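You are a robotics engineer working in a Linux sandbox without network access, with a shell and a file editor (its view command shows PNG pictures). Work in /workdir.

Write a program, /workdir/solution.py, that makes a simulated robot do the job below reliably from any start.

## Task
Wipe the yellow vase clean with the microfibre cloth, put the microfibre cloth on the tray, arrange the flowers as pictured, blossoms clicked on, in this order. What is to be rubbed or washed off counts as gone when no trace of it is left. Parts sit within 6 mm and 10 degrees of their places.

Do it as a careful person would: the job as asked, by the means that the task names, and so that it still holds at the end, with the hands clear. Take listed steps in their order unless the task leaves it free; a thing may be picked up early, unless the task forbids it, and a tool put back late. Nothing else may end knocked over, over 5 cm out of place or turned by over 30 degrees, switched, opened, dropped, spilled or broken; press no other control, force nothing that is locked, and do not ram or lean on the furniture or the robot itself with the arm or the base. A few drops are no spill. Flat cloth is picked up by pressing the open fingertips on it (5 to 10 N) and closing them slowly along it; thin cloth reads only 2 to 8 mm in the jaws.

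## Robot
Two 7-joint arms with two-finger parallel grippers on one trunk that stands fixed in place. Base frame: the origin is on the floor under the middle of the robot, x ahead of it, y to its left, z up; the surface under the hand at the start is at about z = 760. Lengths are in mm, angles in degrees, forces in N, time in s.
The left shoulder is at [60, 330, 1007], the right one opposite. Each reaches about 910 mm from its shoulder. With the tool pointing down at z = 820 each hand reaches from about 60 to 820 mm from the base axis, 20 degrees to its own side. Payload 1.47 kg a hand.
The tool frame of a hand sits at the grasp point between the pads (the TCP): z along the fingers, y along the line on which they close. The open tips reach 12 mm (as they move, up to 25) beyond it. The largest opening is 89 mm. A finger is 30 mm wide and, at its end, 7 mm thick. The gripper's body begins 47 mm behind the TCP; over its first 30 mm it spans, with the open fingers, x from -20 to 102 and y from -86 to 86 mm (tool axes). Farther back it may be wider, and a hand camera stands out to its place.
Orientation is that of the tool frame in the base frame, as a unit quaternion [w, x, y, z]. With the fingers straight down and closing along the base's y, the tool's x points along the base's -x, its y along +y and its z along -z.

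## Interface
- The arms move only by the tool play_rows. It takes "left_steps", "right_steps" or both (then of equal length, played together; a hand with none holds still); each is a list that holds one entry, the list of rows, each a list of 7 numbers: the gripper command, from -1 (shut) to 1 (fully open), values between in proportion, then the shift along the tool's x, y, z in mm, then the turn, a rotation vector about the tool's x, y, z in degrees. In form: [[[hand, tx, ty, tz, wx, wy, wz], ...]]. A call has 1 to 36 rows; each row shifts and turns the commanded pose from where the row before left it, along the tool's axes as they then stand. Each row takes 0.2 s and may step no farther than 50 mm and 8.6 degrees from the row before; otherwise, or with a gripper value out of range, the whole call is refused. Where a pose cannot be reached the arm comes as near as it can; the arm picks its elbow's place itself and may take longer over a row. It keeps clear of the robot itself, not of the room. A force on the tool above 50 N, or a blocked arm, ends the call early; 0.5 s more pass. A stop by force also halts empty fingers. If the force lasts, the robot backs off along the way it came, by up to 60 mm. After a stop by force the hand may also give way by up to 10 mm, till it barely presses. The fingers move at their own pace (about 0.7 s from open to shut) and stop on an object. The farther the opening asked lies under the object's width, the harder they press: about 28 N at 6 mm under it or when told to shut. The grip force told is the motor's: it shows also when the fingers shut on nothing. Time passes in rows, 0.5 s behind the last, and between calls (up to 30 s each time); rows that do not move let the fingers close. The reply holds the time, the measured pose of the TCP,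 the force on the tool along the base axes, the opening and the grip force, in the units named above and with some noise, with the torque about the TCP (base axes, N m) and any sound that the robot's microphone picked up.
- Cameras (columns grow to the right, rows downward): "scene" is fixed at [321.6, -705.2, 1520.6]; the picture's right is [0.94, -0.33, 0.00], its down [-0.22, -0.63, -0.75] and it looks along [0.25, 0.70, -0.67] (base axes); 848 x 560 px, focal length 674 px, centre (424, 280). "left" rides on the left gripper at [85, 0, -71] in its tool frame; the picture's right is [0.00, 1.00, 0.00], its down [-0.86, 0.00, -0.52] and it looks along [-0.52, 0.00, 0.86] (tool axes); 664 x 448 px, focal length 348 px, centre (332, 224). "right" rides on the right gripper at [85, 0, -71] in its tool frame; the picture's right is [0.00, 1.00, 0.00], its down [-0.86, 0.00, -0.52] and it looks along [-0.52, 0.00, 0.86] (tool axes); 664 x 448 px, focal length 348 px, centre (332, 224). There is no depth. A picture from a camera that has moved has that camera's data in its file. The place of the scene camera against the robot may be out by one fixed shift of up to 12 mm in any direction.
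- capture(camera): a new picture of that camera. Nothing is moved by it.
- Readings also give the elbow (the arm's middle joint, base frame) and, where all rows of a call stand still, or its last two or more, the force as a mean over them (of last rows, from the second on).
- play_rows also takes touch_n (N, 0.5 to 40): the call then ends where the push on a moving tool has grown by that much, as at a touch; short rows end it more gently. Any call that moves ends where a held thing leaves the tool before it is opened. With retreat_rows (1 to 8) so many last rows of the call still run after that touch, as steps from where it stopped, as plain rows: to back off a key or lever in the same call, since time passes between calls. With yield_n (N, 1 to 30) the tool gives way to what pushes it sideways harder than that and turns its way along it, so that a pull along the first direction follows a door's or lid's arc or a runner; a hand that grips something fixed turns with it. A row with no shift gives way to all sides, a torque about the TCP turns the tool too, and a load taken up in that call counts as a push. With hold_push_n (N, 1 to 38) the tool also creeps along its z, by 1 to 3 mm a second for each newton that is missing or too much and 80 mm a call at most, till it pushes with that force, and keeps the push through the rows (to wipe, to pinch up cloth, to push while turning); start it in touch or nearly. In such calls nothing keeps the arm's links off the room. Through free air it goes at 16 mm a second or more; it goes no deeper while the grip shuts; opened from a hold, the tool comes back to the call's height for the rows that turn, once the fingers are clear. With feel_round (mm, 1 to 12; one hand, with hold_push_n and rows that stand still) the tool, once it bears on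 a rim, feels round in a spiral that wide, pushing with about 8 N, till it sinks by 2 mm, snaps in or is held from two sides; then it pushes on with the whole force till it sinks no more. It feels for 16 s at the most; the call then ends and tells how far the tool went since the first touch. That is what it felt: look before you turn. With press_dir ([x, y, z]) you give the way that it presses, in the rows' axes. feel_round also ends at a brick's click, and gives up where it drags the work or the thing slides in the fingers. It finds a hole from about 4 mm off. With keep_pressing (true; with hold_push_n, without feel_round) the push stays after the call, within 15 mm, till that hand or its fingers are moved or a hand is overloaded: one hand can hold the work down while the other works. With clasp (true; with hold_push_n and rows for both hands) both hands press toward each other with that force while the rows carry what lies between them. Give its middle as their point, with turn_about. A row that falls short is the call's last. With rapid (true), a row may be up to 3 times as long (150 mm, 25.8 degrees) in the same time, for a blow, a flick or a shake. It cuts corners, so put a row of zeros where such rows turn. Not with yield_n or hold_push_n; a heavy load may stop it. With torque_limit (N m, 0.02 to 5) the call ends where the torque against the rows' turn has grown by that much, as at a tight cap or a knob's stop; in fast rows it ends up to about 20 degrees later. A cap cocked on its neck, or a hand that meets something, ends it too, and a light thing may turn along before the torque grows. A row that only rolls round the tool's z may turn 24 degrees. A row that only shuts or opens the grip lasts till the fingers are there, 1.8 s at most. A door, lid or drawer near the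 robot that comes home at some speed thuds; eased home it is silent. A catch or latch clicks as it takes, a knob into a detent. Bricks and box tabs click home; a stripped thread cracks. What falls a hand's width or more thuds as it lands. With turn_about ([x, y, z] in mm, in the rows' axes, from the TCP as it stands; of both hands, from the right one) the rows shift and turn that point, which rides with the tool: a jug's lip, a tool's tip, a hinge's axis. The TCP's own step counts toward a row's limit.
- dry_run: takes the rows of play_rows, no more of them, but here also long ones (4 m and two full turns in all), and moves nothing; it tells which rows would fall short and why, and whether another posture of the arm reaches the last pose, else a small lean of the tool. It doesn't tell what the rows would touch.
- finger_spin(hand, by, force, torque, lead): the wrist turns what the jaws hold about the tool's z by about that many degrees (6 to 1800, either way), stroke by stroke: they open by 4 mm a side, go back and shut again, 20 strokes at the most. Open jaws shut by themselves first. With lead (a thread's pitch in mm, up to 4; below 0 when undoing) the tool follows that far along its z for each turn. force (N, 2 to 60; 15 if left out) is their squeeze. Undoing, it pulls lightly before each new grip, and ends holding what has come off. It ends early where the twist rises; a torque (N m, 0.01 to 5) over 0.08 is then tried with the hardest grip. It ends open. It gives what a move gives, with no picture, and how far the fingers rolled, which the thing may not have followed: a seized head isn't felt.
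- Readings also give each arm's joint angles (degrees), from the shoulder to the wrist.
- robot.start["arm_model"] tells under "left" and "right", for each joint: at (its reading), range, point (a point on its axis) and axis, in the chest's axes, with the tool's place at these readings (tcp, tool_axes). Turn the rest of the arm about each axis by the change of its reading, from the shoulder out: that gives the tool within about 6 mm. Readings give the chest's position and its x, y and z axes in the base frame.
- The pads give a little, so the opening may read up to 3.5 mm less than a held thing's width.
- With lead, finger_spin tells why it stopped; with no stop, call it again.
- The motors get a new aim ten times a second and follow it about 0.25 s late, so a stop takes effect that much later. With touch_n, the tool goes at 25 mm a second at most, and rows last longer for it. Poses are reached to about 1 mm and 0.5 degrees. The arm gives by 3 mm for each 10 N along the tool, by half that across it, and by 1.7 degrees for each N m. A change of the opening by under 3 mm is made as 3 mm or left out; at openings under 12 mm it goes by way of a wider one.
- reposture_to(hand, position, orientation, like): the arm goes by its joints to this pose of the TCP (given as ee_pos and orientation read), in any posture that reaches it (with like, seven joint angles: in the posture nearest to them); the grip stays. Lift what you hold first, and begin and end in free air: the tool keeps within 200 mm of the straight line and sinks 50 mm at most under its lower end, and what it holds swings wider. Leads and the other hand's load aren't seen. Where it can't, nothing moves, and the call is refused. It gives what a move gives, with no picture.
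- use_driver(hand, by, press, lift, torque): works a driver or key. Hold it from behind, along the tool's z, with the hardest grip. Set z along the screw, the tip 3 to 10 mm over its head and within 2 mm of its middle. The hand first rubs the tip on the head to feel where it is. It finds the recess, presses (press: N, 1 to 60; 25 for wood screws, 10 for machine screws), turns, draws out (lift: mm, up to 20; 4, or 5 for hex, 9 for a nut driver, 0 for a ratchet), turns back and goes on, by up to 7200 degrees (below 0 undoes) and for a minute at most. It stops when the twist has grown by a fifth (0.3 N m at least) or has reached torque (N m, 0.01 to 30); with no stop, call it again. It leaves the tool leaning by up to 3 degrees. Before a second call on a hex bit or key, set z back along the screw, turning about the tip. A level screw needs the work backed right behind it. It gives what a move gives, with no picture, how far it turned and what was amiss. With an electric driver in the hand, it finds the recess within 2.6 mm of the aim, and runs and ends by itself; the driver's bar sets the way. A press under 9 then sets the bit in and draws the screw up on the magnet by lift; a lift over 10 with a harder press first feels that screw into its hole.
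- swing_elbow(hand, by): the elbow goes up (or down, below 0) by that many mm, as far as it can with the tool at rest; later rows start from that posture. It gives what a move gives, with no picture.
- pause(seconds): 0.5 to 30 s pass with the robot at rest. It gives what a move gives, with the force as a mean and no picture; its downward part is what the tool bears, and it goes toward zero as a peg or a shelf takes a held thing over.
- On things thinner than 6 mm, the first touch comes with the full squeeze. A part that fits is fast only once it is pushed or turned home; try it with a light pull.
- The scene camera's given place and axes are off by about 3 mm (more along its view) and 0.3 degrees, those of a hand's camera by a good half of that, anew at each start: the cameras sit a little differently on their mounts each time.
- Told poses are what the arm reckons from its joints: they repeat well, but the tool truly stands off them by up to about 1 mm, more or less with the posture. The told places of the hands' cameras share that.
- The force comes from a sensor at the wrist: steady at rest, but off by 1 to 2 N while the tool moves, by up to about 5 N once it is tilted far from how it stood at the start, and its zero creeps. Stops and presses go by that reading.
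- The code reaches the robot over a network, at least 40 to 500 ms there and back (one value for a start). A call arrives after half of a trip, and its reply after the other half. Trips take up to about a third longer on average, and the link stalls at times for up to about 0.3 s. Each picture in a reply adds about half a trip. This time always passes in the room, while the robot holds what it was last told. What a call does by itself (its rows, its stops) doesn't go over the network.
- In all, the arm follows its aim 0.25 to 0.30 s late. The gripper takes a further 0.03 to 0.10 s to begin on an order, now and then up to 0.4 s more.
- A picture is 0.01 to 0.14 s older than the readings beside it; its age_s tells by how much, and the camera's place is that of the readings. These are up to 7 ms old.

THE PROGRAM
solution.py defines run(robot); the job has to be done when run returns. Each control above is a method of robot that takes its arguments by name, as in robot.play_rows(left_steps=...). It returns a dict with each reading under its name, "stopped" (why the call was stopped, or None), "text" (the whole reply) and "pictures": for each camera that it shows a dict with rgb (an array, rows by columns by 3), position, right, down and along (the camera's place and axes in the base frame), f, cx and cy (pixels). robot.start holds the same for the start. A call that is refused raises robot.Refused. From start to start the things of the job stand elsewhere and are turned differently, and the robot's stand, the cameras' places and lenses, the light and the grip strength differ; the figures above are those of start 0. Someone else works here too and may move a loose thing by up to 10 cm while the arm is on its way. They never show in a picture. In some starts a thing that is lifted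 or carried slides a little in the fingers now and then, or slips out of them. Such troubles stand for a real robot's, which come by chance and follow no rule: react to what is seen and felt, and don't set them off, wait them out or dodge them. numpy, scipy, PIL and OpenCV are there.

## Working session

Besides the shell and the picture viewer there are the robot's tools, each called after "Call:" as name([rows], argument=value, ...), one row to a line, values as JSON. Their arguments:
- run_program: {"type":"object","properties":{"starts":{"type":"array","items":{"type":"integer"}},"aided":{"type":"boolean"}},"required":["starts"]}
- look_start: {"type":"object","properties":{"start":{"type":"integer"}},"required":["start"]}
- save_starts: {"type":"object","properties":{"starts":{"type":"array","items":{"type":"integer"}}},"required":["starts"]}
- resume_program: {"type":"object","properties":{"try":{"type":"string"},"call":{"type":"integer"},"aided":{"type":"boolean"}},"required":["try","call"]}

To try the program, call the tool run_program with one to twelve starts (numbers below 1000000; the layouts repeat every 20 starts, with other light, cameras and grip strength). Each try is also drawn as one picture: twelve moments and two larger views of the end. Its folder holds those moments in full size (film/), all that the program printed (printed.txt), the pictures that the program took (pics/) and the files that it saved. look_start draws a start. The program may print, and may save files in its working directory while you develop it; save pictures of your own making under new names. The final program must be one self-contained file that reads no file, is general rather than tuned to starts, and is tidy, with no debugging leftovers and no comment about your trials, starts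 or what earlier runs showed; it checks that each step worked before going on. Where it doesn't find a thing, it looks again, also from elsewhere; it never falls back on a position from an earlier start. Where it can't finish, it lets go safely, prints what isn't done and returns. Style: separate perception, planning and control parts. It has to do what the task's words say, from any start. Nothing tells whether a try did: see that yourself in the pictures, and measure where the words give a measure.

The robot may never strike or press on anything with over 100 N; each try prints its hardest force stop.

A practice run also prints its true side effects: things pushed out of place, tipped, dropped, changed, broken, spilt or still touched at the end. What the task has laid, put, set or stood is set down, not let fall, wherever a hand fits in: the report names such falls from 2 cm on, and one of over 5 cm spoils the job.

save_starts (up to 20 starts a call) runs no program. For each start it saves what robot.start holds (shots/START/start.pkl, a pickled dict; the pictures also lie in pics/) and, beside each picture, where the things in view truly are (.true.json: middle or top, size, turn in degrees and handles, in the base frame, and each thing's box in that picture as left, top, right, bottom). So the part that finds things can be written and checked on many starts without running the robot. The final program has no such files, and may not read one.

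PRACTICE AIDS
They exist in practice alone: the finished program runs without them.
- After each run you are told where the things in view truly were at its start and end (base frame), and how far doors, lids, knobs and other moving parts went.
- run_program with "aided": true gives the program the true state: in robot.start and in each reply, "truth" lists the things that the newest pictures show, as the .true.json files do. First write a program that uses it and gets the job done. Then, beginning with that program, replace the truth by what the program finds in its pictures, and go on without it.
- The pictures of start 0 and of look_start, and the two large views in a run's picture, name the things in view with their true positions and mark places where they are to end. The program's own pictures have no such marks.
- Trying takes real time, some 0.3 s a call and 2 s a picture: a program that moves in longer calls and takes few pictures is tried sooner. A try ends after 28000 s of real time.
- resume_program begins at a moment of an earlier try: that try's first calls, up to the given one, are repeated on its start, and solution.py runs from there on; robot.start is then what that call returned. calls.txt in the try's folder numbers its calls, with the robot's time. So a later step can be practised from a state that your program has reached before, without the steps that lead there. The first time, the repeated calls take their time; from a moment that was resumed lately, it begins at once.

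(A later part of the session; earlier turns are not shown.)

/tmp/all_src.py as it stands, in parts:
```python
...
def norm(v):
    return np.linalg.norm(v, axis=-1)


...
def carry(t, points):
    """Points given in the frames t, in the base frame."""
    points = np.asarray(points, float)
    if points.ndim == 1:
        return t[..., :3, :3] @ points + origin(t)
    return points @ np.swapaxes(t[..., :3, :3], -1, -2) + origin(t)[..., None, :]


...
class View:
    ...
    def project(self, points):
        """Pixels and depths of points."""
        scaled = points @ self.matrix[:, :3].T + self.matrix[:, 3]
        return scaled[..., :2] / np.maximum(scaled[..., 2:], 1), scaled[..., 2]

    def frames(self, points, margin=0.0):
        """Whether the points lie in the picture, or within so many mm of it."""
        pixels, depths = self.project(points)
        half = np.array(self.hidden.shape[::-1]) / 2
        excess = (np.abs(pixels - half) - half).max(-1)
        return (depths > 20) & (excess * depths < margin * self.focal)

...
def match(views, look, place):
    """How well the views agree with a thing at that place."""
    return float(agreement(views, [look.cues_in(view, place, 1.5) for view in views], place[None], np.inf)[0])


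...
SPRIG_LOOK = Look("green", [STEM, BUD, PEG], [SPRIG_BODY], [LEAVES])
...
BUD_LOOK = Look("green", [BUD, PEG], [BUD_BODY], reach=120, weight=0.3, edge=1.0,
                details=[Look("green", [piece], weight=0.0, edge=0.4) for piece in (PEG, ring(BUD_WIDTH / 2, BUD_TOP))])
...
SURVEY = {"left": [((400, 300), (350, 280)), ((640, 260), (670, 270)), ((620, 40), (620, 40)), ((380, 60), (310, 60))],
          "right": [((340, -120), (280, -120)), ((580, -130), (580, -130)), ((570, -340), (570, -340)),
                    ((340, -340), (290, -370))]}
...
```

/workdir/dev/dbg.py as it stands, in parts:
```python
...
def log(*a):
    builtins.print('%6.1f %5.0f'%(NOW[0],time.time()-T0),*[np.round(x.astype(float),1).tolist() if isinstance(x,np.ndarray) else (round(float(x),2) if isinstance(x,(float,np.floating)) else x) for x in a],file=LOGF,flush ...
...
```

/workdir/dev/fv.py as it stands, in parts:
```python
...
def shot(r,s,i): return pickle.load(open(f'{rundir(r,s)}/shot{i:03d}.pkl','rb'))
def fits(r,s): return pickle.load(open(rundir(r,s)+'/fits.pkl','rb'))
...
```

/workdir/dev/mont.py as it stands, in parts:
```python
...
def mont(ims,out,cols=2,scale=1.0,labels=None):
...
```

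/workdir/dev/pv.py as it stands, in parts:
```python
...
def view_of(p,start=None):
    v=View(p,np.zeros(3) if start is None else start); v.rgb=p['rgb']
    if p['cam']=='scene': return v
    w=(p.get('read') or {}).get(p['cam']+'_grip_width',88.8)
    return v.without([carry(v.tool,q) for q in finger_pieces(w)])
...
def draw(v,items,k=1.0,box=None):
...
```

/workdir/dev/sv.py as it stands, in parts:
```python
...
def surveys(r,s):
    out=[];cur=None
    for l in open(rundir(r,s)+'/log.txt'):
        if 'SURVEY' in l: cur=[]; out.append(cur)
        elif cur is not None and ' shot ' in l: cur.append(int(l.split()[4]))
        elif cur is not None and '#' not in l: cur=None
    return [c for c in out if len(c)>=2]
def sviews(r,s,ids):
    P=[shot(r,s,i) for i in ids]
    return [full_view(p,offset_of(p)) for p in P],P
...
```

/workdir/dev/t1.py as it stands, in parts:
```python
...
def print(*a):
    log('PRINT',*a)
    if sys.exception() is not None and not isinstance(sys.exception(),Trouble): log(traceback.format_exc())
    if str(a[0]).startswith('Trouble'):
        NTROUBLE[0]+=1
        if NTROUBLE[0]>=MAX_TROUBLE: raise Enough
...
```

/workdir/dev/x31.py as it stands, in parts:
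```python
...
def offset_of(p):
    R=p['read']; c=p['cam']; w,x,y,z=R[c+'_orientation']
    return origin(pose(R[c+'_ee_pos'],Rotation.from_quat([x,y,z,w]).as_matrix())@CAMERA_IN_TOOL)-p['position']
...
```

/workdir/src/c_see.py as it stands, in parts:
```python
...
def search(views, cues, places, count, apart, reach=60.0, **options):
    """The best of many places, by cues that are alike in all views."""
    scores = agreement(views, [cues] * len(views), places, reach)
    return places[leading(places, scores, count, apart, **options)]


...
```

View /workdir/v/m.png

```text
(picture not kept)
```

```bash
cd /workdir; sed -n 1,335p src/c_see.py
```

```text
# =============================================================================
# Perception: pictures, colours and the fitting of shapes
# =============================================================================
def ramp(values, low, high):
    return np.clip((values - low) / (high - low), 0, 1)


def above_neighbours(values, size):
    """The values less the median of so many pixels around."""
    values = values - np.median(values[::8, ::8])
    steps = np.clip(128 + 70 * values, 0, 255).astype(np.uint8)
    return values - (cv2.medianBlur(steps, size) - 127.5) / 70


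def colour_map(name, logs):
    """How much each pixel looks like the named colour; a step of 1 is a clear edge.

    Lamps and daylight change the warmth of a surface, but hardly its tint.
    """
    red, blue, light = logs[..., 0] - logs[..., 1], logs[..., 2] - logs[..., 1], logs.mean(2)
    tint, warmth = 0.85 * red + 0.5 * blue, 0.5 * red - 0.85 * blue
    green = ramp(tint, -0.14, -0.5)
    plain = ramp(np.abs(tint + 0.05), 0.3, 0.15) * ramp(light, 3.7, 4.2)

    def above_usual(values):
        usual = np.median(values[::4, ::4][plain[::4, ::4] > 0.5 * plain.max()])
        return plain * np.maximum(values - usual + 0.7, 0)

    makers = {
        "green": lambda: green,
        "holder": lambda: green * ramp(warmth, 0.3, 0.15),
        "cloth": lambda: green * ramp(red, -0.45, -0.6) * ramp(warmth, 0.12, 0.02),
        "pink": lambda: ramp(np.minimum(tint, red + 0.7 * blue), 0.06, 0.28),
        "blue": lambda: ramp(blue, 0.2, 0.5),
        "stain": lambda: ramp(above_neighbours(tint + 0.5 * blue, 25), 0.02, 0.2),
        "odd": lambda: ramp(np.abs(above_neighbours(light, 61)), 0.08, 0.3) * ramp(np.abs(tint + 0.05), 0.25, 0.15),
        "gold": lambda: ramp(warmth, 0.25, 0.7) * ramp(red, 0.0, 0.15),
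        "warm": lambda: warmth,
        "light": lambda: 1.5 * light,
        "top": lambda: ramp(light - np.percentile(light[::4, ::4], 65), -0.75, -0.35),
        "brown": lambda: 5 * np.minimum(red, 0.4),
        "any": lambda: np.dstack([3.5 * light, 5 * tint, 4 * warmth]),
        "white": lambda: above_usual(2 * light - 5 * warmth + 12 * tint),
        "yellow": lambda: above_usual(1.5 * light + 2 * warmth - 12 * tint),
        "wood": lambda: above_usual(7 * np.minimum(warmth, 0.4) + 6 * tint + 0.5 * light),
        "pale": lambda: above_usual(1.5 * light - 5 * warmth),
    }
    return makers[name]().astype(np.float32)


class View:
    """A picture from a hand, whose camera truly stands so far off its told place."""

    def __init__(self, picture, offset):
        self.position, self.focal = np.add(picture["position"], offset), float(picture["f"])
        self.axes = unit([picture["right"], picture["down"], picture["along"]])
        self.tool = pose(self.position, self.axes.T) @ inverse(CAMERA_IN_TOOL)
        lens = np.array([[self.focal, 0, picture["cx"] - 0.5], [0, self.focal, picture["cy"] - 0.5], [0, 0, 1]])
        self.matrix = lens @ np.hstack([self.axes, -self.axes @ self.position[:, None]])
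        self.layers = [np.log(cv2.GaussianBlur(picture["rgb"].astype(np.float32), (0, 0), 0.7) + 8)]
        self.hidden, self.maps, self.masked = np.zeros(picture["rgb"].shape[:2], np.uint8), {}, {}

    def without(self, pieces):
        """The same view, in which what the convex pieces cover counts as unseen."""
        view = copy.copy(self)
        view.hidden, view.masked = self.hidden.copy(), {}
        for pixels, depths in map(self.project, pieces):
            if (depths > 20).sum() > 2:
                cv2.fillConvexPoly(view.hidden, cv2.convexHull(pixels[depths > 20].round().astype(np.int32)), 1)
        return view

    def within(self, place):
        """The same view for things that are given in the frame of that place."""
        view = copy.copy(self)
        view.position, view.axes = carry(inverse(place), self.position), self.axes @ place[:3, :3]
        view.matrix = self.matrix @ place
        return view

    def shared_with(self, views):
        """A view of those colours that other views from this hand show too, which are those of its load."""
        view = copy.copy(self)
        view.layers, view.maps, view.masked = [layer for other in (self, *views) for layer in other.layers], {}, {}
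        return view

    def project(self, points):
        """Pixels and depths of points."""
        scaled = points @ self.matrix[:, :3].T + self.matrix[:, 3]
        return scaled[..., :2] / np.maximum(scaled[..., 2:], 1), scaled[..., 2]

    def frames(self, points, margin=0.0):
        """Whether the points lie in the picture, or within so many mm of it."""
        pixels, depths = self.project(points)
        half = np.array(self.hidden.shape[::-1]) / 2
        excess = (np.abs(pixels - half) - half).max(-1)
        return (depths > 20) & (excess * depths < margin * self.focal)

    def map(self, colour):
        if colour not in self.maps:
            self.maps[colour] = np.min([colour_map(colour, layer) for layer in self.layers], axis=0)
        return self.maps[colour]

    def sample(self, colour, places, points):
        """The colour map at the points of a thing at each of the places; NaN where unseen."""
        if colour not in self.masked:
            self.masked[colour] = self.map(colour).copy()
            self.masked[colour][self.hidden > 0] = np.nan
        matrices = (self.matrix @ places).astype(np.float32)
        across, down, depth = (matrices[:, i, :3] @ points.T.astype(np.float32) + matrices[:, i, 3:]
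                               for i in range(3))
        scale = 1 / np.maximum(depth, 1)
        return cv2.remap(self.masked[colour], across * scale, down * scale, cv2.INTER_LINEAR, borderValue=[np.nan] * 4)

    def outline(self, place, pieces, covers, width):
        """Points just inside and outside the joint outline of convex pieces, in the thing's frame."""
        hulls, rims = [], []
        for piece in [*pieces, *covers]:
            pixels = self.project(carry(place, piece))[0]
            order = cv2.convexHull(pixels.astype(np.float32), returnPoints=False)[:, 0]
            order = np.append(order, order[0])
            sides = np.diff(pixels[order], axis=0)
            normals = unit(sides[:, ::-1] * (1, -1))
            hulls.append((normals, dot(normals, pixels[order[:-1]])))
            run = np.append(0, np.cumsum(norm(sides)))
            stops = np.arange(0.5, int(np.clip(run[-1] / 3, 6, 70))) * run[-1] / int(np.clip(run[-1] / 3, 6, 70))
            points = np.stack([np.interp(stops, run, c) for c in piece[order].T], 1)
            rims.append((points, normals[np.searchsorted(run, stops) - 1]))
        inner, outer = [], []
        for own, (points, normals) in enumerate(rims[:len(pieces)]):
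            pixels, depths = self.project(carry(place, points))
            free = np.ones(len(points), bool)
            for other, (facing, offsets) in enumerate(hulls):
                if other != own:
                    free &= ((pixels + width * normals) @ facing.T - offsets).max(1) > 0.5 * width
            steps = (normals * (width * depths / self.focal)[:, None]) @ self.axes[:2] @ place[:3, :3]
            inner.append((points - steps)[free])
            outer.append((points + steps)[free])
        return np.vstack([*inner, pieces[0][:1]]), np.vstack([*outer, pieces[0][:1]])


@dataclass
class Cue:
    """Points of a thing that show more of a colour than their partners, or than a half.

    With the colour "any", every difference from the partners counts.
    """
    colour: str
    inner: np.ndarray
    outer: np.ndarray = None
    weight: float = 1.0


@dataclass
class Look:
    """How a thing shows in pictures: by the outline of its convex pieces and by further cues."""
    colour: str
    pieces: list
    cues: list = field(default_factory=list)
    covers: list = field(default_factory=list)
    reach: float = 60.0
    weight: float = 1.0   # how much the colour counts along the outline
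    edge: float = 0.0     # how much a step of any kind counts there
    details: tuple = ()   # looks of portions that count on their own

    def cues_in(self, view, place, width):
        inner, outer = view.outline(place, self.pieces, self.covers, width)
        cues = [Cue(self.colour, inner, outer, self.weight), Cue("any", inner, outer, self.edge), *self.cues]
        return ([cue for cue in cues if cue.weight and len(cue.inner) > 1]
                + [cue for detail in self.details for cue in detail.cues_in(view, place, width)])


def agreement(views, cues, places, reach=60.0):
    """How well each of the places agrees with the views, up to about 0.7; cues has a list for each view."""
    total, weight = np.zeros(len(places)), np.full(len(places), 1e-6)
    for view, listed in zip(views, cues):
        shown = np.flatnonzero(view.frames(origin(places), reach))
        for cue in listed:
            weight += 0.2 * cue.weight / len(views)
            for part in (shown[i:i + 20000] for i in range(0, len(shown), 20000)):
                steps = view.sample(cue.colour, places[part], cue.inner)
                if cue.outer is None:
                    steps = 2 * steps - 1
                else:
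                    steps = steps - view.sample(cue.colour, places[part], cue.outer)
                if cue.colour == "any":
                    steps = norm(steps) - 0.25
                known = np.isfinite(steps)
                total[part] += cue.weight * np.tanh(1.2 * np.where(known, steps, 0)).mean(1)
                weight[part] += cue.weight * (0.1 + 0.9 * known.mean(1))
    return total / weight


def nudged(place, changes, pivot, across):
    """The place after rows of a shift and a rotation vector.

    They count along its own axes (or with y toward across), about the point at pivot on its z axis.
    """
    sideways = axis_of(place, 0) if across is None else np.cross(across, axis_of(place))
    hinge = frame(carry(place, pivot * Z), axis_of(place), sideways)
    moves = pose(changes[..., :3], Rotation.from_rotvec(changes[..., 3:], degrees=True).as_matrix())
    return hinge @ moves @ inverse(hinge) @ place


def match(views, look, place):
    """How well the views agree with a thing at that place."""
    return float(agreement(views, [look.cues_in(view, place, 1.5) for view in views], place[None], np.inf)[0])


def fit(views, look, place, spread, pivot=0.0, across=None, stiffness=0.01,
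        widths=(4, 3, 2.5, 2, 1.5, 1.5, 1, 1, 1, 1), start=None):
    """The pose near the given one that agrees best with the views, and that agreement.

    spread tells how far the pose may be off, as a row for nudged; start, in shares of it, narrows
    the search. Widths are the cues' sizes in pixels, round by round.
    """
    views = [view for view in views if view.frames(carry(place, pivot * Z), look.reach)]
    if not views:
        return place, 0.0
    random, spread = np.random.default_rng(0), np.array(spread, float)
    mean, scatter = (np.zeros(6), np.eye(6)) if start is None else (start, 0.12 * np.eye(6))
    for width in widths:
        cues = [look.cues_in(view, nudged(place, mean * spread, pivot, across), width) for view in views]
        trials = random.multivariate_normal(mean, scatter, 150) * (spread > 0)
        scores = agreement(views, cues, nudged(place, trials * spread, pivot, across), np.inf)
        best = trials[np.argsort(stiffness * dot(trials, trials) - scores)[:15]]
        scatter = 0.3 * scatter + 0.7 * (best - mean).T @ (best - mean) / len(best)
        mean = best.mean(0)
    place = nudged(place, mean * spread, pivot, across)
    return place, match(views, look, place)


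def leading(places, scores, count, apart, points=np.zeros((1, 3))):
    """Indices of the best places whose given points keep apart."""
    order, chosen = np.argsort(-scores)[:4000], []
    spots = carry(places[order], points)
    while len(order) and len(chosen) < count:
        chosen.append(order[0])
        distances = norm(spots - spots[0]).mean(1)
        order, spots = order[distances > apart], spots[distances > apart]
    return chosen


def search(views, cues, places, count, apart, reach=60.0, **options):
    """The best of many places, by cues that are alike in all views."""
    scores = agreement(views, [cues] * len(views), places, reach)
    return places[leading(places, scores, count, apart, **options)]


# =============================================================================
# Perception: how the things look
# =============================================================================
def rod(radius, low, high):
    return np.vstack([ring(radius, low), ring(radius, high)])


def along(*heights):
    return np.multiply.outer(np.array(heights, float), Z)


def slab(size, low, high):
    return np.stack(grid((-size[0] / 2, size[0] / 2), (-size[1] / 2, size[1] / 2), (low, high)), 1)


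def border(corners, width, count=8):
    """Points within and beyond the sides of a flat, upright-cornered outline."""
    share = np.linspace(0.1, 0.9, count)[:, None]
    inner, outer = [], []
    for a, b in zip(corners, np.roll(corners, 1, 0)):
        out = width * unit((a + b) / 2 - corners.mean(0))
        inner.append(a + share * (b - a) - out)
        outer.append(a + share * (b - a) + out)
    return np.vstack(inner), np.vstack(outer)


def top_corners(size):
    return np.array([(-1, -1, 2), (-1, 1, 2), (1, 1, 2), (1, -1, 2)]) * size / 2


def hole_cue(mouths, radius, weight, depth=0.0):
    """Dark holes in lighter rings."""
    return Cue("light", carry(mouths, ring(radius, 0.0, 8)).reshape(-1, 3),
               carry(mouths, ring(0.3 * radius, -depth, 8)).reshape(-1, 3), weight)


def blossom_look(colour, edge):
    centre = Cue("gold", ring(1.2, 17.7, 8), ring(5.5, 17.7, 8), 0.35)
    return Look(colour, [TUBE, *carry(turn(Z, np.arange(5) * 72.0), PETAL)], [centre], reach=15, edge=edge)


TUBE = rod(6, 0, 17)
STEM = rod(2.25, 0, 52)
BUD = np.vstack([ring(2.5, 93), rod(BUD_WIDTH / 2, 99, BUD_TOP)])
PEG = rod(2.8, BUD_TOP, SPRIG_LENGTH)
LEAVES = np.vstack([ring(2.5, 44), ring(14, 62), ring(18, 80), ring(17, 97)])
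SPRIG_BODY = Cue("green", np.vstack([along(5, 15, 25, 35, 45, 55, 65, 75, 85, 102, 108, 114),
                                    ring(5, 64, 4), ring(6, 74, 4)]), weight=0.6)
SPRIG_LOOK = Look("green", [STEM, BUD, PEG], [SPRIG_BODY], [LEAVES])
BLOSSOM_LOOKS = {"pink": blossom_look("pink", 0.0), "white": blossom_look("white", 0.6)}
PLUG = np.vstack([ring(24.5, 0, 24), ring(27, PLUG_SINKS, 24)])
HOLDER_LOOK = Look("green", [rod(38, 21.5, 24.5), PLUG, *carry(HOLDER_MOUTHS, rod(6.2, -25, 0))],
                   [hole_cue(HOLDER_MOUTHS, 4.8, 1.0, 1.5),
                    Cue("light", ring(28.5, 25, 24), ring(24.5, 25, 24), 0.3)], reach=20)
VASE_THROAT = Cue("light", ring(32, 137), ring(12, 120), 0.5)  # dark within the light rim
VASE_LOOK = Look("yellow", [np.vstack([ring(r, h, 32) for r, h in zip(VASE_RADII[i:j], VASE_HEIGHTS[i:j])])
                            for i, j in ((0, 7), (6, 9), (8, 11))], [VASE_THROAT], reach=20)
MOUTH_LOOK = replace(VASE_LOOK, cues=[Cue("light", ring(34, 141, 32), ring(29, 141, 32), 2.0)])  # from close above
STAND_LOOK = Look("wood", [slab(STAND_SIZE, 0, STAND_SIZE[2])], [hole_cue(pose(STAND_SOCKETS), 7, 0.6)], reach=100)
TRAY_LOOK = Look("pale", [slab(TRAY_SIZE, 0, TRAY_SIZE[2])] + [
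    slab(size, 0, TRAY_RIM) + (x, y, 0) for size, x, y in (
        ((4, TRAY_SIZE[1]), -179.5, 0), ((4, TRAY_SIZE[1]), 179.5, 0), ((TRAY_SIZE[0], 4), 0, 133))], reach=150)
LEAFLET_LOOK = Look("pale", [LEAFLET_FACE], reach=200, edge=1.0)
BOTTLE_LOOK = Look("blue", [rod(BOTTLE_RADIUS - 3, 8, 130)], reach=40)
PART_LOOKS = {"holder": HOLDER_LOOK, "sprig": SPRIG_LOOK, **BLOSSOM_LOOKS}
# A sprig from its side, where its top stands free; from its top, where the bud stands before the leaves;
# and from behind, where the stem's end stands free.
TOP_LOOK = Look("green", [BUD, PEG], [Cue("green", along(*range(58, 98, 4)), weight=0.3),
                                      Cue("green", along(*range(101, 117, 2)), along(*range(123, 139, 2)), 0.4)],
                [LEAVES], reach=120, edge=0.3, details=[Look("green", [PEG], covers=[BUD], weight=0.5)])
BUD_BODY = Cue("green", np.vstack([along(65, 75, 85, 102, 108, 114), ring(4, 105, 6)]), weight=0.3)
BUD_LOOK = Look("green", [BUD, PEG], [BUD_BODY], reach=120, weight=0.3, edge=1.0,
                details=[Look("green", [piece], weight=0.0, edge=0.4) for piece in (PEG, ring(BUD_WIDTH / 2, BUD_TOP))])
STEM_LOOK = Look("green", [STEM, BUD, PEG], [Cue("green", along(*range(2, 30, 3)), along(*range(-9, -37, -3)), 0.6)],
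                 [LEAVES], details=[Look("green", [rod(2.25, 0, 2)], covers=[rod(2.4, 4, 52)], weight=0.6)])
HELD_LOOKS = {"holder": HOLDER_LOOK, "sprig": STEM_LOOK,
              "pink": replace(BLOSSOM_LOOKS["pink"], weight=0.5, edge=1.0),
              "white": replace(BLOSSOM_LOOKS["white"], weight=0.0, edge=1.0)}  # it lies in the hand's shadow


# =============================================================================
# Perception: finding the things
# =============================================================================
FAINT, CLEAR, SURE = 0.18, 0.3, 0.45  # agreements: worth a closer look, confirmed, and beyond doubt
FARTHEST = 860.0                      # the hands reach no farther ahead
SURE_OF_BUD = 0.54                    # leaves have many edges, so a bud has to agree better
```

```bash
cd /workdir; cat > /tmp/pr.py <<'EOF'
import re,glob,collections,numpy as np
C=collections.Counter(); 
for f in sorted(glob.glob('/workdir/runs/02[2-8]_start*/log.txt')):
    L=[l for l in open(f)]
    idx=[i for i,l in enumerate(L) if ' CLICK ' in l]
    for i in idx:
        j=next((k for k in range(i+1,len(L)) if re.search(r' (CLICK|PICK|CHECK|SURVEY)',L[k])),len(L))
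        seg=L[i:j]; n=next((k for k,l in enumerate(seg) if 'NUDGE' in l),len(seg))
        pr=[l for l in seg[:n] if ' press -> ' in l]; sw=[re.search(r'@\d+ (\S+) d (\[[^\]]*\])',l).groups() for l in seg if 'find_swayed' in l]
        touches=sum(' touch -> ' in l for l in seg[:n])
        ok=any('snap' in l for l in seg[:n])
        C[(touches,len(pr),ok)]+=1
        if not ok or touches>1:
            P=[re.search(r'play . (\[[^\]]*\]) F (\[[^\]]*\])',l).groups() for l in seg[:n] if ('hold_push' in l)]
            T=[re.search(r'play . (\[[^\]]*\])',l)[1] for l in seg[:n] if 'touch_n' in l]
            fi=[l.split('->')[1].strip() for l in seg if 'feel_in' in l]
            sink=[round(float(np.linalg.norm(np.array(eval(p[0]))-eval(T[-1]))),1) for p in P]
            F=[round(float(np.linalg.norm(eval(p[1])))) for p in P]
            print(f.split('/')[3][:3],f.split('start')[1][:4],seg[0].split()[0],'tube',seg[0].split()[3],'OK' if ok else 'NO','touches',touches,'short',fi,'sink',sink,'F',F,'nudge' if n<len(seg) else '', [l.split('Trouble:')[1].strip()[-22:] for l in seg if 'Trouble' in l],[(s,round(float(np.linalg.norm(eval(d))),1)) for s,d in sw])
print(sorted(C.items()))
EOF
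python /tmp/pr.py; sed -n 336,554p src/c_see.py | grep -v '^$'
```

```text
022 1004 969.5 tube 0 OK touches 3 short [] sink [2.8] F [14]  [] []
022 1004 1040.4 tube 2 OK touches 5 short [] sink [3.2] F [12]  [] []
022 1006 990.3 tube 1 OK touches 2 short [] sink [4.2] F [13]  [] []
022 1006 1057.9 tube 3 OK touches 2 short [] sink [3.1] F [10]  [] []
022 1006 1161.5 tube 2 OK touches 4 short [] sink [2.8] F [12]  [] []
022 1011 891.8 tube 1 OK touches 3 short [] sink [3.9] F [11]  [] []
022 1014 1028.9 tube 4 OK touches 2 short [] sink [1.5, 2.4] F [12, 18]  [] []
023 1000 905.5 tube 0 OK touches 2 short [] sink [2.1] F [12]  [] []
023 1000 984.7 tube 1 NO touches 6 short [] sink [2.3, 3.0] F [13, 18]  ['not seen in its place.'] []
023 1000 1337.0 tube 4 OK touches 2 short [] sink [3.0] F [12]  [] []
023 1002 728.2 tube 4 OK touches 8 short [] sink [2.2] F [13]  [] []
023 1002 839.8 tube 3 OK touches 2 short [] sink [2.3] F [13]  [] []
023 1002 955.4 tube 2 OK touches 2 short [] sink [5.5] F [10]  [] []
023 1010 1133.1 tube 1 OK touches 2 short [] sink [2.5] F [14]  [] []
023 1010 1210.4 tube 2 NO touches 1 short [] sink [2.2, 2.6] F [11, 16] nudge [] []
023 1015 912.7 tube 1 OK touches 2 short [] sink [3.3] F [12]  [] []
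023 1015 1008.6 tube 4 NO touches 8 short [] sink [1.7, 3.4] F [14, 17]  ['not seen in its place.'] []
023 1015 1165.8 tube 4 NO touches 0 short [] sink [] F []  [] []
023 1015 1175.5 tube 4 NO touches 1 short [] sink [2.6, 2.8] F [12, 17] nudge [] []
023 1017 794.0 tube 2 NO touches 9 short [] sink [2.3, 3.5] F [14, 17]  ['not seen in its place.'] []
023 1017 954.3 tube 2 OK touches 2 short [] sink [3.7] F [11]  [] []
023 1017 1154.8 tube 4 NO touches 0 short [] sink [] F []  ['oes not find its seat.'] []
023 1017 1166.8 tube 4 NO touches 0 short [] sink [] F []  ['oes not find its seat.'] []
023 1017 1187.6 tube 4 NO touches 1 short [] sink [] F []  ['oes not find its seat.'] []
023 1017 1241.4 tube 4 OK touches 2 short [] sink [3.5] F [12]  [] []
023 1019 834.9 tube 3 OK touches 2 short [] sink [2.5] F [14]  [] []
023 1023 1124.8 tube 2 OK touches 2 short [] sink [4.4] F [12]  [] []
023 1023 1490.0 tube 3 NO touches 0 short [] sink [] F []  [] []
023 1027 710.9 tube 0 OK touches 2 short [] sink [2.3] F [12]  [] []
023 1027 774.3 tube 1 OK touches 2 short [] sink [2.6] F [13]  [] []
023 1027 831.9 tube 2 OK touches 10 short [] sink [3.3] F [15]  [] []
023 1027 920.5 tube 4 OK touches 2 short [] sink [2.7] F [12]  [] []
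024 517/ 627.5 tube 0 NO touches 1 short [] sink [] F []  [' made out in the hand.'] []
024 517/ 1137.4 tube 3 OK touches 2 short ['0.72'] sink [2.8] F [13]  [] [('0.59', 0.1), ('0.59', 0.2)]
025 1012 866.0 tube 0 OK touches 4 short ['0.41'] sink [2.3] F [11]  [] [('0.49', 0.1), ('0.48', 0.5), ('0.47', 0.7), ('0.47', 0.2)]
025 1016 717.1 tube 1 NO touches 0 short [] sink [] F []  [] []
025 1016 818.8 tube 2 OK touches 3 short ['0.31'] sink [2.3] F [13]  [] [('0.56', 0.6), ('0.58', 1.0), ('0.57', 0.8)]
025 1021 750.5 tube 4 OK touches 2 short ['0.11'] sink [2.6] F [13]  [] [('0.54', 0.2), ('0.52', 0.5)]
025 1024 664.5 tube 0 OK touches 3 short ['2.93'] sink [2.9] F [13]  [] [('0.52', 0.9), ('0.48', 0.7), ('0.50', 0.6)]
025 1035 751.8 tube 2 OK touches 4 short ['0.46'] sink [5.3] F [10]  [] [('0.57', 0.1), ('0.60', 3.0), ('0.57', 0.4), ('0.56', 0.3)]
026 1047 639.2 tube 1 NO touches 6 short [] sink [] F []  ['oes not find its seat.'] [('0.65', 0.5), ('0.66', 0.8), ('0.63', 0.5), ('0.64', 0.1), ('0.64', 0.2), ('0.65', 0.0)]
026 1047 681.8 tube 1 NO touches 6 short [] sink [] F []  ['oes not find its seat.'] [('0.61', 2.3), ('0.65', 0.6), ('0.64', 0.3), ('0.64', 0.9), ('0.66', 2.2), ('0.64', 0.3)]
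026 1047 733.1 tube 1 NO touches 2 short [] sink [] F []  ['oes not find its seat.'] [('0.61', 1.5)]
026 1047 788.8 tube 1 OK touches 2 short ['0.57'] sink [1.6, 2.5] F [13, 17]  [] [('0.64', 0.2), ('0.64', 0.1)]
026 1047 935.6 tube 3 NO touches 1 short [] sink [] F []  ['oes not find its seat.'] [('0.54', 0.2)]
026 1047 962.7 tube 3 NO touches 0 short [] sink [] F []  ['oes not find its seat.'] []
026 1047 989.6 tube 3 NO touches 2 short [] sink [] F []  ['oes not find its seat.'] [('0.49', 1.4)]
026 1049 814.2 tube 0 OK touches 2 short ['0.6'] sink [2.1] F [12]  [] [('0.51', 0.4), ('0.50', 1.1)]
026 1051 767.3 tube 4 OK touches 2 short ['1.41'] sink [3.0] F [11]  [] [('0.46', 0.3), ('0.44', 0.3)]
026 1057 1137.1 tube 2 OK touches 2 short ['0.52'] sink [3.3] F [11]  [] [('0.57', 2.4), ('0.56', 0.4)]
026 1057 1333.5 tube 1 OK touches 4 short ['0.69'] sink [2.6] F [14]  [] [('0.67', 0.3), ('0.66', 3.4), ('0.67', 2.1), ('0.67', 0.8)]
026 1057 1464.7 tube 4 OK touches 2 short ['1.06'] sink [5.0] F [11]  [] [('0.62', 0.4), ('0.64', 2.8)]
027 1068 989.2 tube 3 OK touches 2 short ['-0.15'] sink [2.6] F [13]  [] [('0.50', 0.3), ('0.48', 0.7)]
027 1070 881.4 tube 2 NO touches 1 short ['-0.96'] sink [4.1, 5.7] F [14, 18] nudge [] [('0.57', 0.5)]
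027 1073 919.0 tube 3 OK touches 2 short ['-0.67'] sink [2.9] F [14]  [] [('0.55', 1.3), ('0.56', 1.7)]
028 2001 766.7 tube 4 NO touches 1 short ['3.39'] sink [1.9, 2.2] F [13, 18]  ['lossom does not click.'] [('0.51', 0.6)]
028 2001 785.9 tube 4 NO touches 0 short [] sink [] F []  ['oes not find its seat.'] []
028 2001 816.7 tube 4 OK touches 2 short ['2.25'] sink [2.9] F [11]  [] [('0.58', 1.6), ('0.55', 0.5)]
028 2001 878.4 tube 1 OK touches 2 short ['2.51'] sink [3.4] F [12]  [] [('0.58', 1.1), ('0.58', 0.8)]
028 2002 925.6 tube 4 NO touches 1 short ['1.13'] sink [3.9, 4.6] F [11, 17] nudge [] [('0.50', 0.8)]
028 2003 716.4 tube 1 OK touches 2 short ['0.64'] sink [3.0] F [12]  [] [('0.51', 0.1), ('0.52', 1.0)]
028 2003 853.8 tube 2 OK touches 2 short ['0.46'] sink [4.9] F [9]  [] [('0.59', 0.2), ('0.60', 2.0)]
028 2004 666.7 tube 0 NO touches 2 short ['-0.7'] sink [1.8, 5.8] F [13, 12]  ['not seen in its place.'] [('0.48', 1.0), ('0.48', 6.5)]
028 2004 1164.2 tube 3 OK touches 2 short ['0.88'] sink [3.5, 5.2] F [12, 16]  [] [('0.61', 0.8), ('0.60', 0.6)]
028 2007 885.6 tube 3 OK touches 2 short ['0.06'] sink [3.7] F [13]  [] [('0.56', 0.1), ('0.57', 1.6)]
[((0, 0, False), 7), ((1, 0, False), 3), ((1, 1, True), 203), ((1, 2, False), 5), ((1, 2, True), 23), ((2, 0, False), 2), ((2, 1, True), 28), ((2, 2, False), 1), ((2, 2, True), 3), ((3, 1, True), 4), ((4, 1, True), 4), ((5, 1, True), 1), ((6, 0, False), 2), ((6, 2, False), 1), ((8, 1, True), 1), ((8, 2, False), 1), ((9, 2, False), 1), ((10, 1, True), 1)]
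def spots(step, around=None, radius=150.0):
    """Points at the table's height, all over the reach of the arms or around a point."""
    if around is None:
        return np.stack(grid(np.arange(120, 1050, step), np.arange(-700, 560, step), [TABLE_Z]), 1)
    span = np.arange(-radius, radius + 1, step)
    return np.stack(grid(span + around[0], span + around[1], [TABLE_Z]), 1)
def turned(points, turns):
    """Every one of the turns at every one of the points."""
    return (pose(points)[:, None] @ turns).reshape(-1, 4, 4)
def coloured(views, colour, points, least):
    """Those of the points that show the colour in most views."""
    return points[agreement(views, [[Cue(colour, np.zeros((1, 3)))]] * len(views), pose(points), 0.0) > least]
def strongest(fits):
    """The one of the poses with their agreements that agrees best."""
    return max(fits, key=lambda found: found[1], default=(None, 0.0))
def best_fit(views, look, places, spread, **options):
    """The best fit from several starts, and its agreement."""
    return strongest(fit(views, look, place, spread, **options) for place in places)
def find_flat(views, look, corners, known):
    """A board, tray or sheet with the given corners, turned by up to 45 degrees; near its place, if that is known."""
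    points, yaw = (spots(22), 0.0) if known is None else (spots(22, origin(known), 132), azimuth_of(axis_of(known, 0)))
    places = turned(points, turn(Z, yaw + np.arange(-45, 46, 5)))
    starts = search(views, [Cue(look.colour, *border(corners, 18))], places, 8, 60, look.reach, points=corners)
    rough = sorted((fit(views, look, start, (14, 14, 0, 0, 0, 6), widths=(12, 10, 8, 6, 5, 4, 3, 2, 2, 1.5),
                        stiffness=0.002) for start in starts), key=lambda found: -found[1])
    return best_fit(views, look, [place for place, _ in rough[:3]] + [known] * (known is not None), (6, 6, 0, 0, 0, 2))
def find_stand(views, known):
    place, score = find_flat(views, STAND_LOOK, top_corners(STAND_SIZE), known)
    if known is not None:
        return place, score
    return best_fit(views, STAND_LOOK, place @ turn(Z, np.arange(4) * 90.0), (6, 6, 0, 0, 0, 2))
def find_tray(views, known):
    return find_flat(views, TRAY_LOOK, top_corners(TRAY_SIZE), known)
def find_leaflet(views, known):
    return find_flat(views, LEAFLET_LOOK, LEAFLET_FACE, known)
def find_bottle(views, known):
    points = spots(15, None if known is None else origin(known))
    starts = search(views, [Cue("blue", rod(20, 20, 110))], pose(points), 1, 50)
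    return best_fit(views, BOTTLE_LOOK, starts, (12, 12, 0, 0, 0, 0), widths=(8, 6, 4, 3, 2, 2))
def find_cloth(views):
    """The middle of the cloth on the table, or None; the holder has a like colour but is smaller."""
    points = spots(5)
    shown = agreement(views, [[Cue("cloth", 20 * Z[None])]] * len(views), pose(points), 20.0) > 0
    patches = ndimage.label(ndimage.binary_opening(shown.reshape(len(np.unique(points[:, 0])), -1), iterations=4))[0]
    sizes = np.bincount(patches.ravel(), minlength=2)[1:]
    return points[patches.ravel() == 1 + sizes.argmax()].mean(0) if 25 * sizes.max() > CLOTH_RADIUS ** 2 else None
def find_vase(views, around=None):
    points = spots(8, around)
    cues = [Cue("yellow", ring(28, 55, 12), ring(85, 10, 12)), replace(VASE_THROAT, weight=1.5)]
    starts = search(views, cues, pose(points[points[:, 0] < FARTHEST]), 8, 30, 20.0)
    place, _ = best_fit(views, VASE_LOOK, starts, (10, 10, 0, 0, 0, 0), widths=(10, 8, 6, 4, 3, 2), stiffness=0.002)
    return fit(views, VASE_LOOK, place, (2, 2, 0, 0, 0, 0), widths=(2, 2, 1.5, 1.5, 1.5))
def find_table(views):
    """The table's front right corner, with the top along its x and y."""
    front, side = np.outer(np.arange(30, 800, 30), Y), np.outer(np.arange(20, 330, 20), X)
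    def edges(width):
        return [Cue("top", front + (width + 10) * X, front - width * X), Cue("top", front + 50 * X, None, 0.5),
                Cue("top", side + width * Y, side - width * Y, 0.5)]
    corners = spots(20)
    place = search(views, edges(22), turned(corners[corners[:, 0] < 500], turn(Z, np.arange(-15, 16, 3))), 1, 1, 400)
    band = Cue("brown", np.vstack([front + 4 * X] * 2), np.vstack([front + 18 * X, front - 10 * X]), 2.0)
    dx, dy, yaw = grid(np.arange(-24, 121, 3), np.arange(-24, 25, 6), np.arange(-4, 4.1, 0.5))
    places = place @ pose(np.outer(dx, X) + np.outer(dy, Y)) @ turn(Z, yaw)
    return search(views, [*edges(5), band], places, 1, 1, 400)[0]
@dataclass
class Ground:
    """The poses of what stands about on the table."""
    table: np.ndarray
    stand: np.ndarray
    tray: np.ndarray
    leaflet: np.ndarray
    bottle: np.ndarray
    @classmethod
    def find(cls, views, known=None):
        """Find it all; what is hidden now counts as unmoved, if it is known."""
        places = {"table": known.table if known else find_table(views)}
        for name, finder, least in (("leaflet", find_leaflet, 0.2), ("stand", find_stand, 0.25),
                                    ("tray", find_tray, 0.25), ("bottle", find_bottle, 0.08)):
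            place, score = finder(views, getattr(known, name, None))
            if score < least and not known:
                raise Trouble(f"the {name} is not seen")
            places[name] = place if score >= least else getattr(known, name)
            if name == "leaflet":  # it is as pale as the tray, and about as large
                views = blanked(views, [carry(places[name], LEAFLET_FACE)])
        return cls(**places)
    def inside(self, points):
        """How far the points lie within the table's edges."""
        on_table = carry(inverse(self.table), points)
        return np.minimum(on_table[..., :2].min(-1), TABLE_WIDTH - on_table[..., 1])
    def peril(self, points):
        """How near a thing that falls from the points would come to bouncing off the table, from 0 to 2."""
        return np.clip(1 - (self.inside(points) - (points[..., 2] - TABLE_Z) / 2) / 80, 0, 2)
    def height(self, points, margin=0.0):
        """The height of the surface under the points, with the stand and the tray grown by a margin."""
        heights = np.full(np.shape(points)[:-1], TABLE_Z)
        for place, size in ((self.tray, TRAY_SIZE), (self.stand, STAND_SIZE)):
            inside = (np.abs(carry(inverse(place), points))[..., :2] < size[:2] / 2 + margin).all(-1)
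            heights = np.where(inside, TABLE_Z + size[2], heights)
        return heights
    def settle(self, part):
        """Lift the part's pose out of the surface that it lies on."""
        points = carry(part.place, np.vstack(PART_LOOKS[part.kind].pieces))
        part.place = shifted(part.place, np.clip((self.height(points, -5) - points[:, 2]).max(), 0, 5) * Z)
        return part
    def open_spots(self, step, around, radius, margin):
        """Points on the surfaces where a loose thing may lie; near an edge on both levels."""
        points = spots(step, around, radius)
        by_leaflet = carry(inverse(self.leaflet), points)
        points = points[(self.inside(points) > margin) & (points[:, 0] < FARTHEST)
                        & ((by_leaflet[:, 0] < LEAFLET_FACE[0, 0] - margin)
                           | (np.abs(by_leaflet[:, 1]) > LEAFLET_FACE[1, 1] + margin))]
        levels = [points * (1, 1, 0) + np.outer(self.height(points, edge), Z) for edge in (-20, 20)]
        return np.unique(np.vstack(levels), axis=0)
def holder_finder(views, kind, points):
    """A search for the holder, upright or leaning, with its underside near one of the points."""
    places = pose(coloured(views, "green", points + 25 * Z, 0.0) - 25 * Z)
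    rough = replace(PART_LOOKS[kind], cues=[])
    leans = np.vstack([[np.eye(4)], turn(heading(np.arange(0, 360, 45)), 12)])
    variants = (pose(25 * Z) @ leans[:, None] @ turn(Z, np.arange(0, 90, 10)) @ pose(-25 * Z)).reshape(-1, 4, 4)
    def best(views):
        starts = search(views, [Cue("holder", ring(32, 25), ring(46, 20))], places, 2, 30, 0.0)
        place, _ = best_fit(views, rough, starts, (5, 5, 6, 12, 12, 0), pivot=25, widths=(5, 4, 3, 3, 2, 2))
        if place is None:
            return None, 0.0
        starts = search(views, HOLDER_LOOK.cues, place @ variants, 4, 6, points=origin(HOLDER_MOUTHS))
        return best_fit(views, HOLDER_LOOK, starts, (2, 2, 3, 7, 7, 6), pivot=25)
    return best
def sprig_finder(views, kind, points):
    """A search for a sprig that stands or lies with its leaves over one of the points."""
    line = along(5, 15, 25, 35, 104, 112)
    cues = [SPRIG_BODY, Cue("green", np.vstack([line, line]), np.vstack([line + 10 * Y, line - 10 * Y]))]
    postures = []
    for height, elevation, step in ((14, 8, 10), (28, 22, 10), (20, -19, 10), (64, 85, 60)):
        ways = frame(np.zeros(3), heading(np.arange(0, 360, step), elevation)) @ pose(-65 * Z)
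        places = turned(coloured(views, "green", points + height * Z, 0.0), ways)
        postures.append(places[np.argsort(-agreement(views, [cues] * len(views), places))[:1500]])
    def best(views):
        starts = np.vstack([search(views, cues, places, 2, 15, points=along(0, 118)) for places in postures])
        starts = search(views, cues, starts, 6, 5, points=along(0, 118))
        return best_fit(views, PART_LOOKS[kind], starts, (5, 3, 4, 5, 7, 0), pivot=60)
    return best
def blossom_finder(views, colour, points):
    """A search for a blossom of that colour that stands, lies or is upside down at one of the points."""
    look, rolls = PART_LOOKS[colour], turn(Z, np.arange(0, 72, 18))
    ways = np.vstack([rolls, pose(PETAL_TOP * Z) @ turn(X, 180) @ rolls, tipped(np.arange(0, 360, 20))])
    body = np.vstack([ring(5, 14, 8), ring(10, 18, 8)])
    blobs = {colour: Cue(colour, body, ring(25, 12))}
    if colour == "white":  # seen from its shaded side, it is darker than the table, as its shadow is
        blobs["odd"] = Cue("odd", body, ring(28, 12))
    starts = []
    for name, cue in blobs.items():
        for seed in search(views, [cue], pose(coloured(views, name, points + 15 * Z, -0.1) - 15 * Z), 10, 20, 0.0):
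            near = pose(points[norm(points - origin(seed)) < 24])
            widths = {view: 2.5 * view.focal / view.project(origin(seed))[1] for view in views
                      if view.frames(origin(seed), look.reach)}
            scores = [agreement(widths, [look.cues_in(view, seed @ way, width) for view, width in widths.items()],
                                near @ way, np.inf) for way in ways]
            places = (near @ ways[:, None]).reshape(-1, 4, 4)
            starts += list(places[leading(places, np.ravel(scores), 3, 7, along(0, 22))])
    spreads = {True: (2.5, 2.5, 2, 3, 3, 14), False: (2, 3, 3, 8, 4, 16)}  # on end, or on its side
    places = [fit(views, look, place, spreads[abs(axis_of(place)[2]) > 0.8], 15)[0] for place in starts]
    return lambda views: strongest((place, match(views, look, place)) for place in places)
def part_pieces(parts):
    """Convex pieces that cover the parts with a little to spare."""
    return [carry(part.place, piece + 2 * unit(piece - piece.mean(0)) + 2 * unit(piece * (1, 1, 0)))
            for part in parts for piece in (*PART_LOOKS[part.kind].pieces, *PART_LOOKS[part.kind].covers)]
def blanked(views, pieces):
    return [view.without(pieces) for view in views]
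```

```bash
cd /workdir; sed -n 586,655p src/c_see.py | grep -v '^$'
```

```text
def track(views, look, place, spread, pivot, across=None):
    """The pose of a thing that was last known at that place, and its agreement; it may have slid far."""
    views = [view for view in views if view.frames(carry(place, pivot * Z), look.reach)]
    trials = np.random.default_rng(0).normal(size=(12000, 6)) * np.outer(np.linspace(0.3, 2.5, 12000), np.sign(spread))
    places = nudged(place, trials * spread, pivot, across)
    scores = agreement(views, [look.cues_in(view, place, 2.5) for view in views], places, np.inf)
    best = None
    for i in leading(places, scores - 0.03 * norm(trials), 4, 3, np.vstack(look.pieces)[::8]):
        found = fit(views, look, place, spread, pivot, across, 0.007, (2.5, 2, 2, 1.5, 1.5, 1, 1, 1, 1, 1), trials[i])
        best = found if best is None or found[1] > best[1] + 0.02 else best
    return best
def past_load(views, part):
    """The views of a hand, without the part that sits so in its fingers."""
    return [view.without(part_pieces([Part(part.kind, view.tool @ part.place)])) for view in views]
def find_held(views, part, grip):
    """The part as it sits in the fingers, from views of that hand."""
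    views = [view.within(view.tool) for view in views]
    if part.kind == "sprig":  # its end stands free only if the green behind it is taken away
        views = [views[-1].shared_with(views[:-1])]
    look, pivot = HELD_LOOKS[part.kind], grip.heights[0]
    fits = {0: track(views, look, part.place, grip.slack, pivot, Y)}
    if part.kind in BLOSSOM_LOOKS:  # only its size in the picture tells its distance, so others are tried too
        sight = unit(carry(fits[0][0], 12 * Z) - views[-1].position)
        for shift in (-15, -10, -5, 5, 10):
            fits[shift] = fit(views, look, shifted(fits[0][0], shift * sight), (1.2, 1.2, 0.6, 3, 4, 6), pivot, Y,
                              0.005, (2, 1.5, 1.5, 1, 1, 1))
    return Part(part.kind, *fits[max(fits, key=lambda shift: fits[shift][1] - 0.018 * np.sqrt(abs(shift)))])
def has_slid(before, after, part, limit=40):
    """Whether the held part shows at another place than in an earlier view of its hand, up to limit pixels off."""
    before = before.within(before.tool)
    own = before.without(part_pieces([part])).hidden > before.hidden
    if part.kind == "sprig":
        own &= before.map("green") > 0.5
    inner = np.s_[limit:-limit, limit:-limit]
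    if own[inner].sum() < 50:
        return False
    scores = np.nan_to_num(cv2.matchTemplate(after.map("light"), before.map("light")[inner], cv2.TM_CCOEFF_NORMED,
                                             mask=own[inner].astype(np.uint8)), posinf=0.0)
    pixels = norm(np.subtract(np.unravel_index(scores.argmax(), scores.shape), limit))
    return scores.max() > scores[limit, limit] + 0.2 and pixels * before.project(part.middle())[1] > 1.5 * before.focal
def find_standing(views, place, ground):
    """A sprig that stands on the ground about so; from above, its leaves hide all but its bud."""
    sight = carry(place, BUD_TOP * Z) - views[-1].position
    start = shifted(place, sight * (ground.height(origin(place)) - origin(place)[2]) / sight[2])
    return Part("sprig", *track(views, BUD_LOOK, start, (3, 3, 0, 1.5, 1.5, 0), BUD_TOP))
def find_planted(views, look, seat, least):
    """The pose of a sprig that stands in its seat, where it may lean; or None if it agrees less than asked."""
    place, score = track(views, look, seat, (0, 0, 1.5, 2.2, 2.2, 0), SPRIG_SINKS / 2)
    in_seat = angle_between(axis_of(place), axis_of(seat)) < 7.5 and norm(origin(place) - origin(seat)) < 6
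    return place if score > least and in_seat else None
def find_swayed(views, sprig):
    """The pose of a planted sprig, shifted as its top has swayed."""
    place, score = track(views, BUD_LOOK, sprig, (1.5, 1.5, 0, 0, 0, 0), BUD_TOP)
    return place if score > max(CLEAR, match(views, BUD_LOOK, sprig) + 0.03) else sprig
def find_crowned(views, colour, seat):
```

```bash
cd /workdir/dev; cat > wb1.py <<'EOF'
from sv import *
tiles=[]
r,s='028','2004'
for ids in surveys(r,s)[1:3]:
  print(ids); V,P=sviews(r,s,ids); c=np.array([551,67,776.])
  for v,p in zip(V,P):
    if not v.frames(c,-10): continue
    q=v.project(c)[0].round().astype(int); h=50
    tiles.append(cv2.resize(cv2.copyMakeBorder(p['rgb'],400,400,400,400,0)[q[1]+400-h:q[1]+400+h,q[0]+400-h:q[0]+400+h],(240,240),interpolation=cv2.INTER_CUBIC))
tiles=tiles[:12]
r,s='028','2014'; F=fits(r,s); f=F[9]
for i in (32,33,34,35):
    p=shot(r,s,i); v=view_of(p,offset_of(p)); print(i,match([v],SPRIG_LOOK,f['after']),match([v],BUD_LOOK,f['after']))
    tiles.append(cv2.resize(draw(v,[(SPRIG_LOOK,f['after'])],2,(carry(f['after'],90*Z),80)),(240,240)))
mont(tiles,'/workdir/v/m.png',6,1.0)
EOF
python wb1.py
```

```text
[143, 144, 145, 146, 147, 148, 149, 150]
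[154, 155, 156, 157, 158, 159, 160, 161]
32 0.1592028367339205 0.6049813723418621
33 0.07593065115607854 0.524331136775995
34 -0.017736726515836646 0.6075564421484524
35 -0.04424076396236652 0.6092085534950202
```

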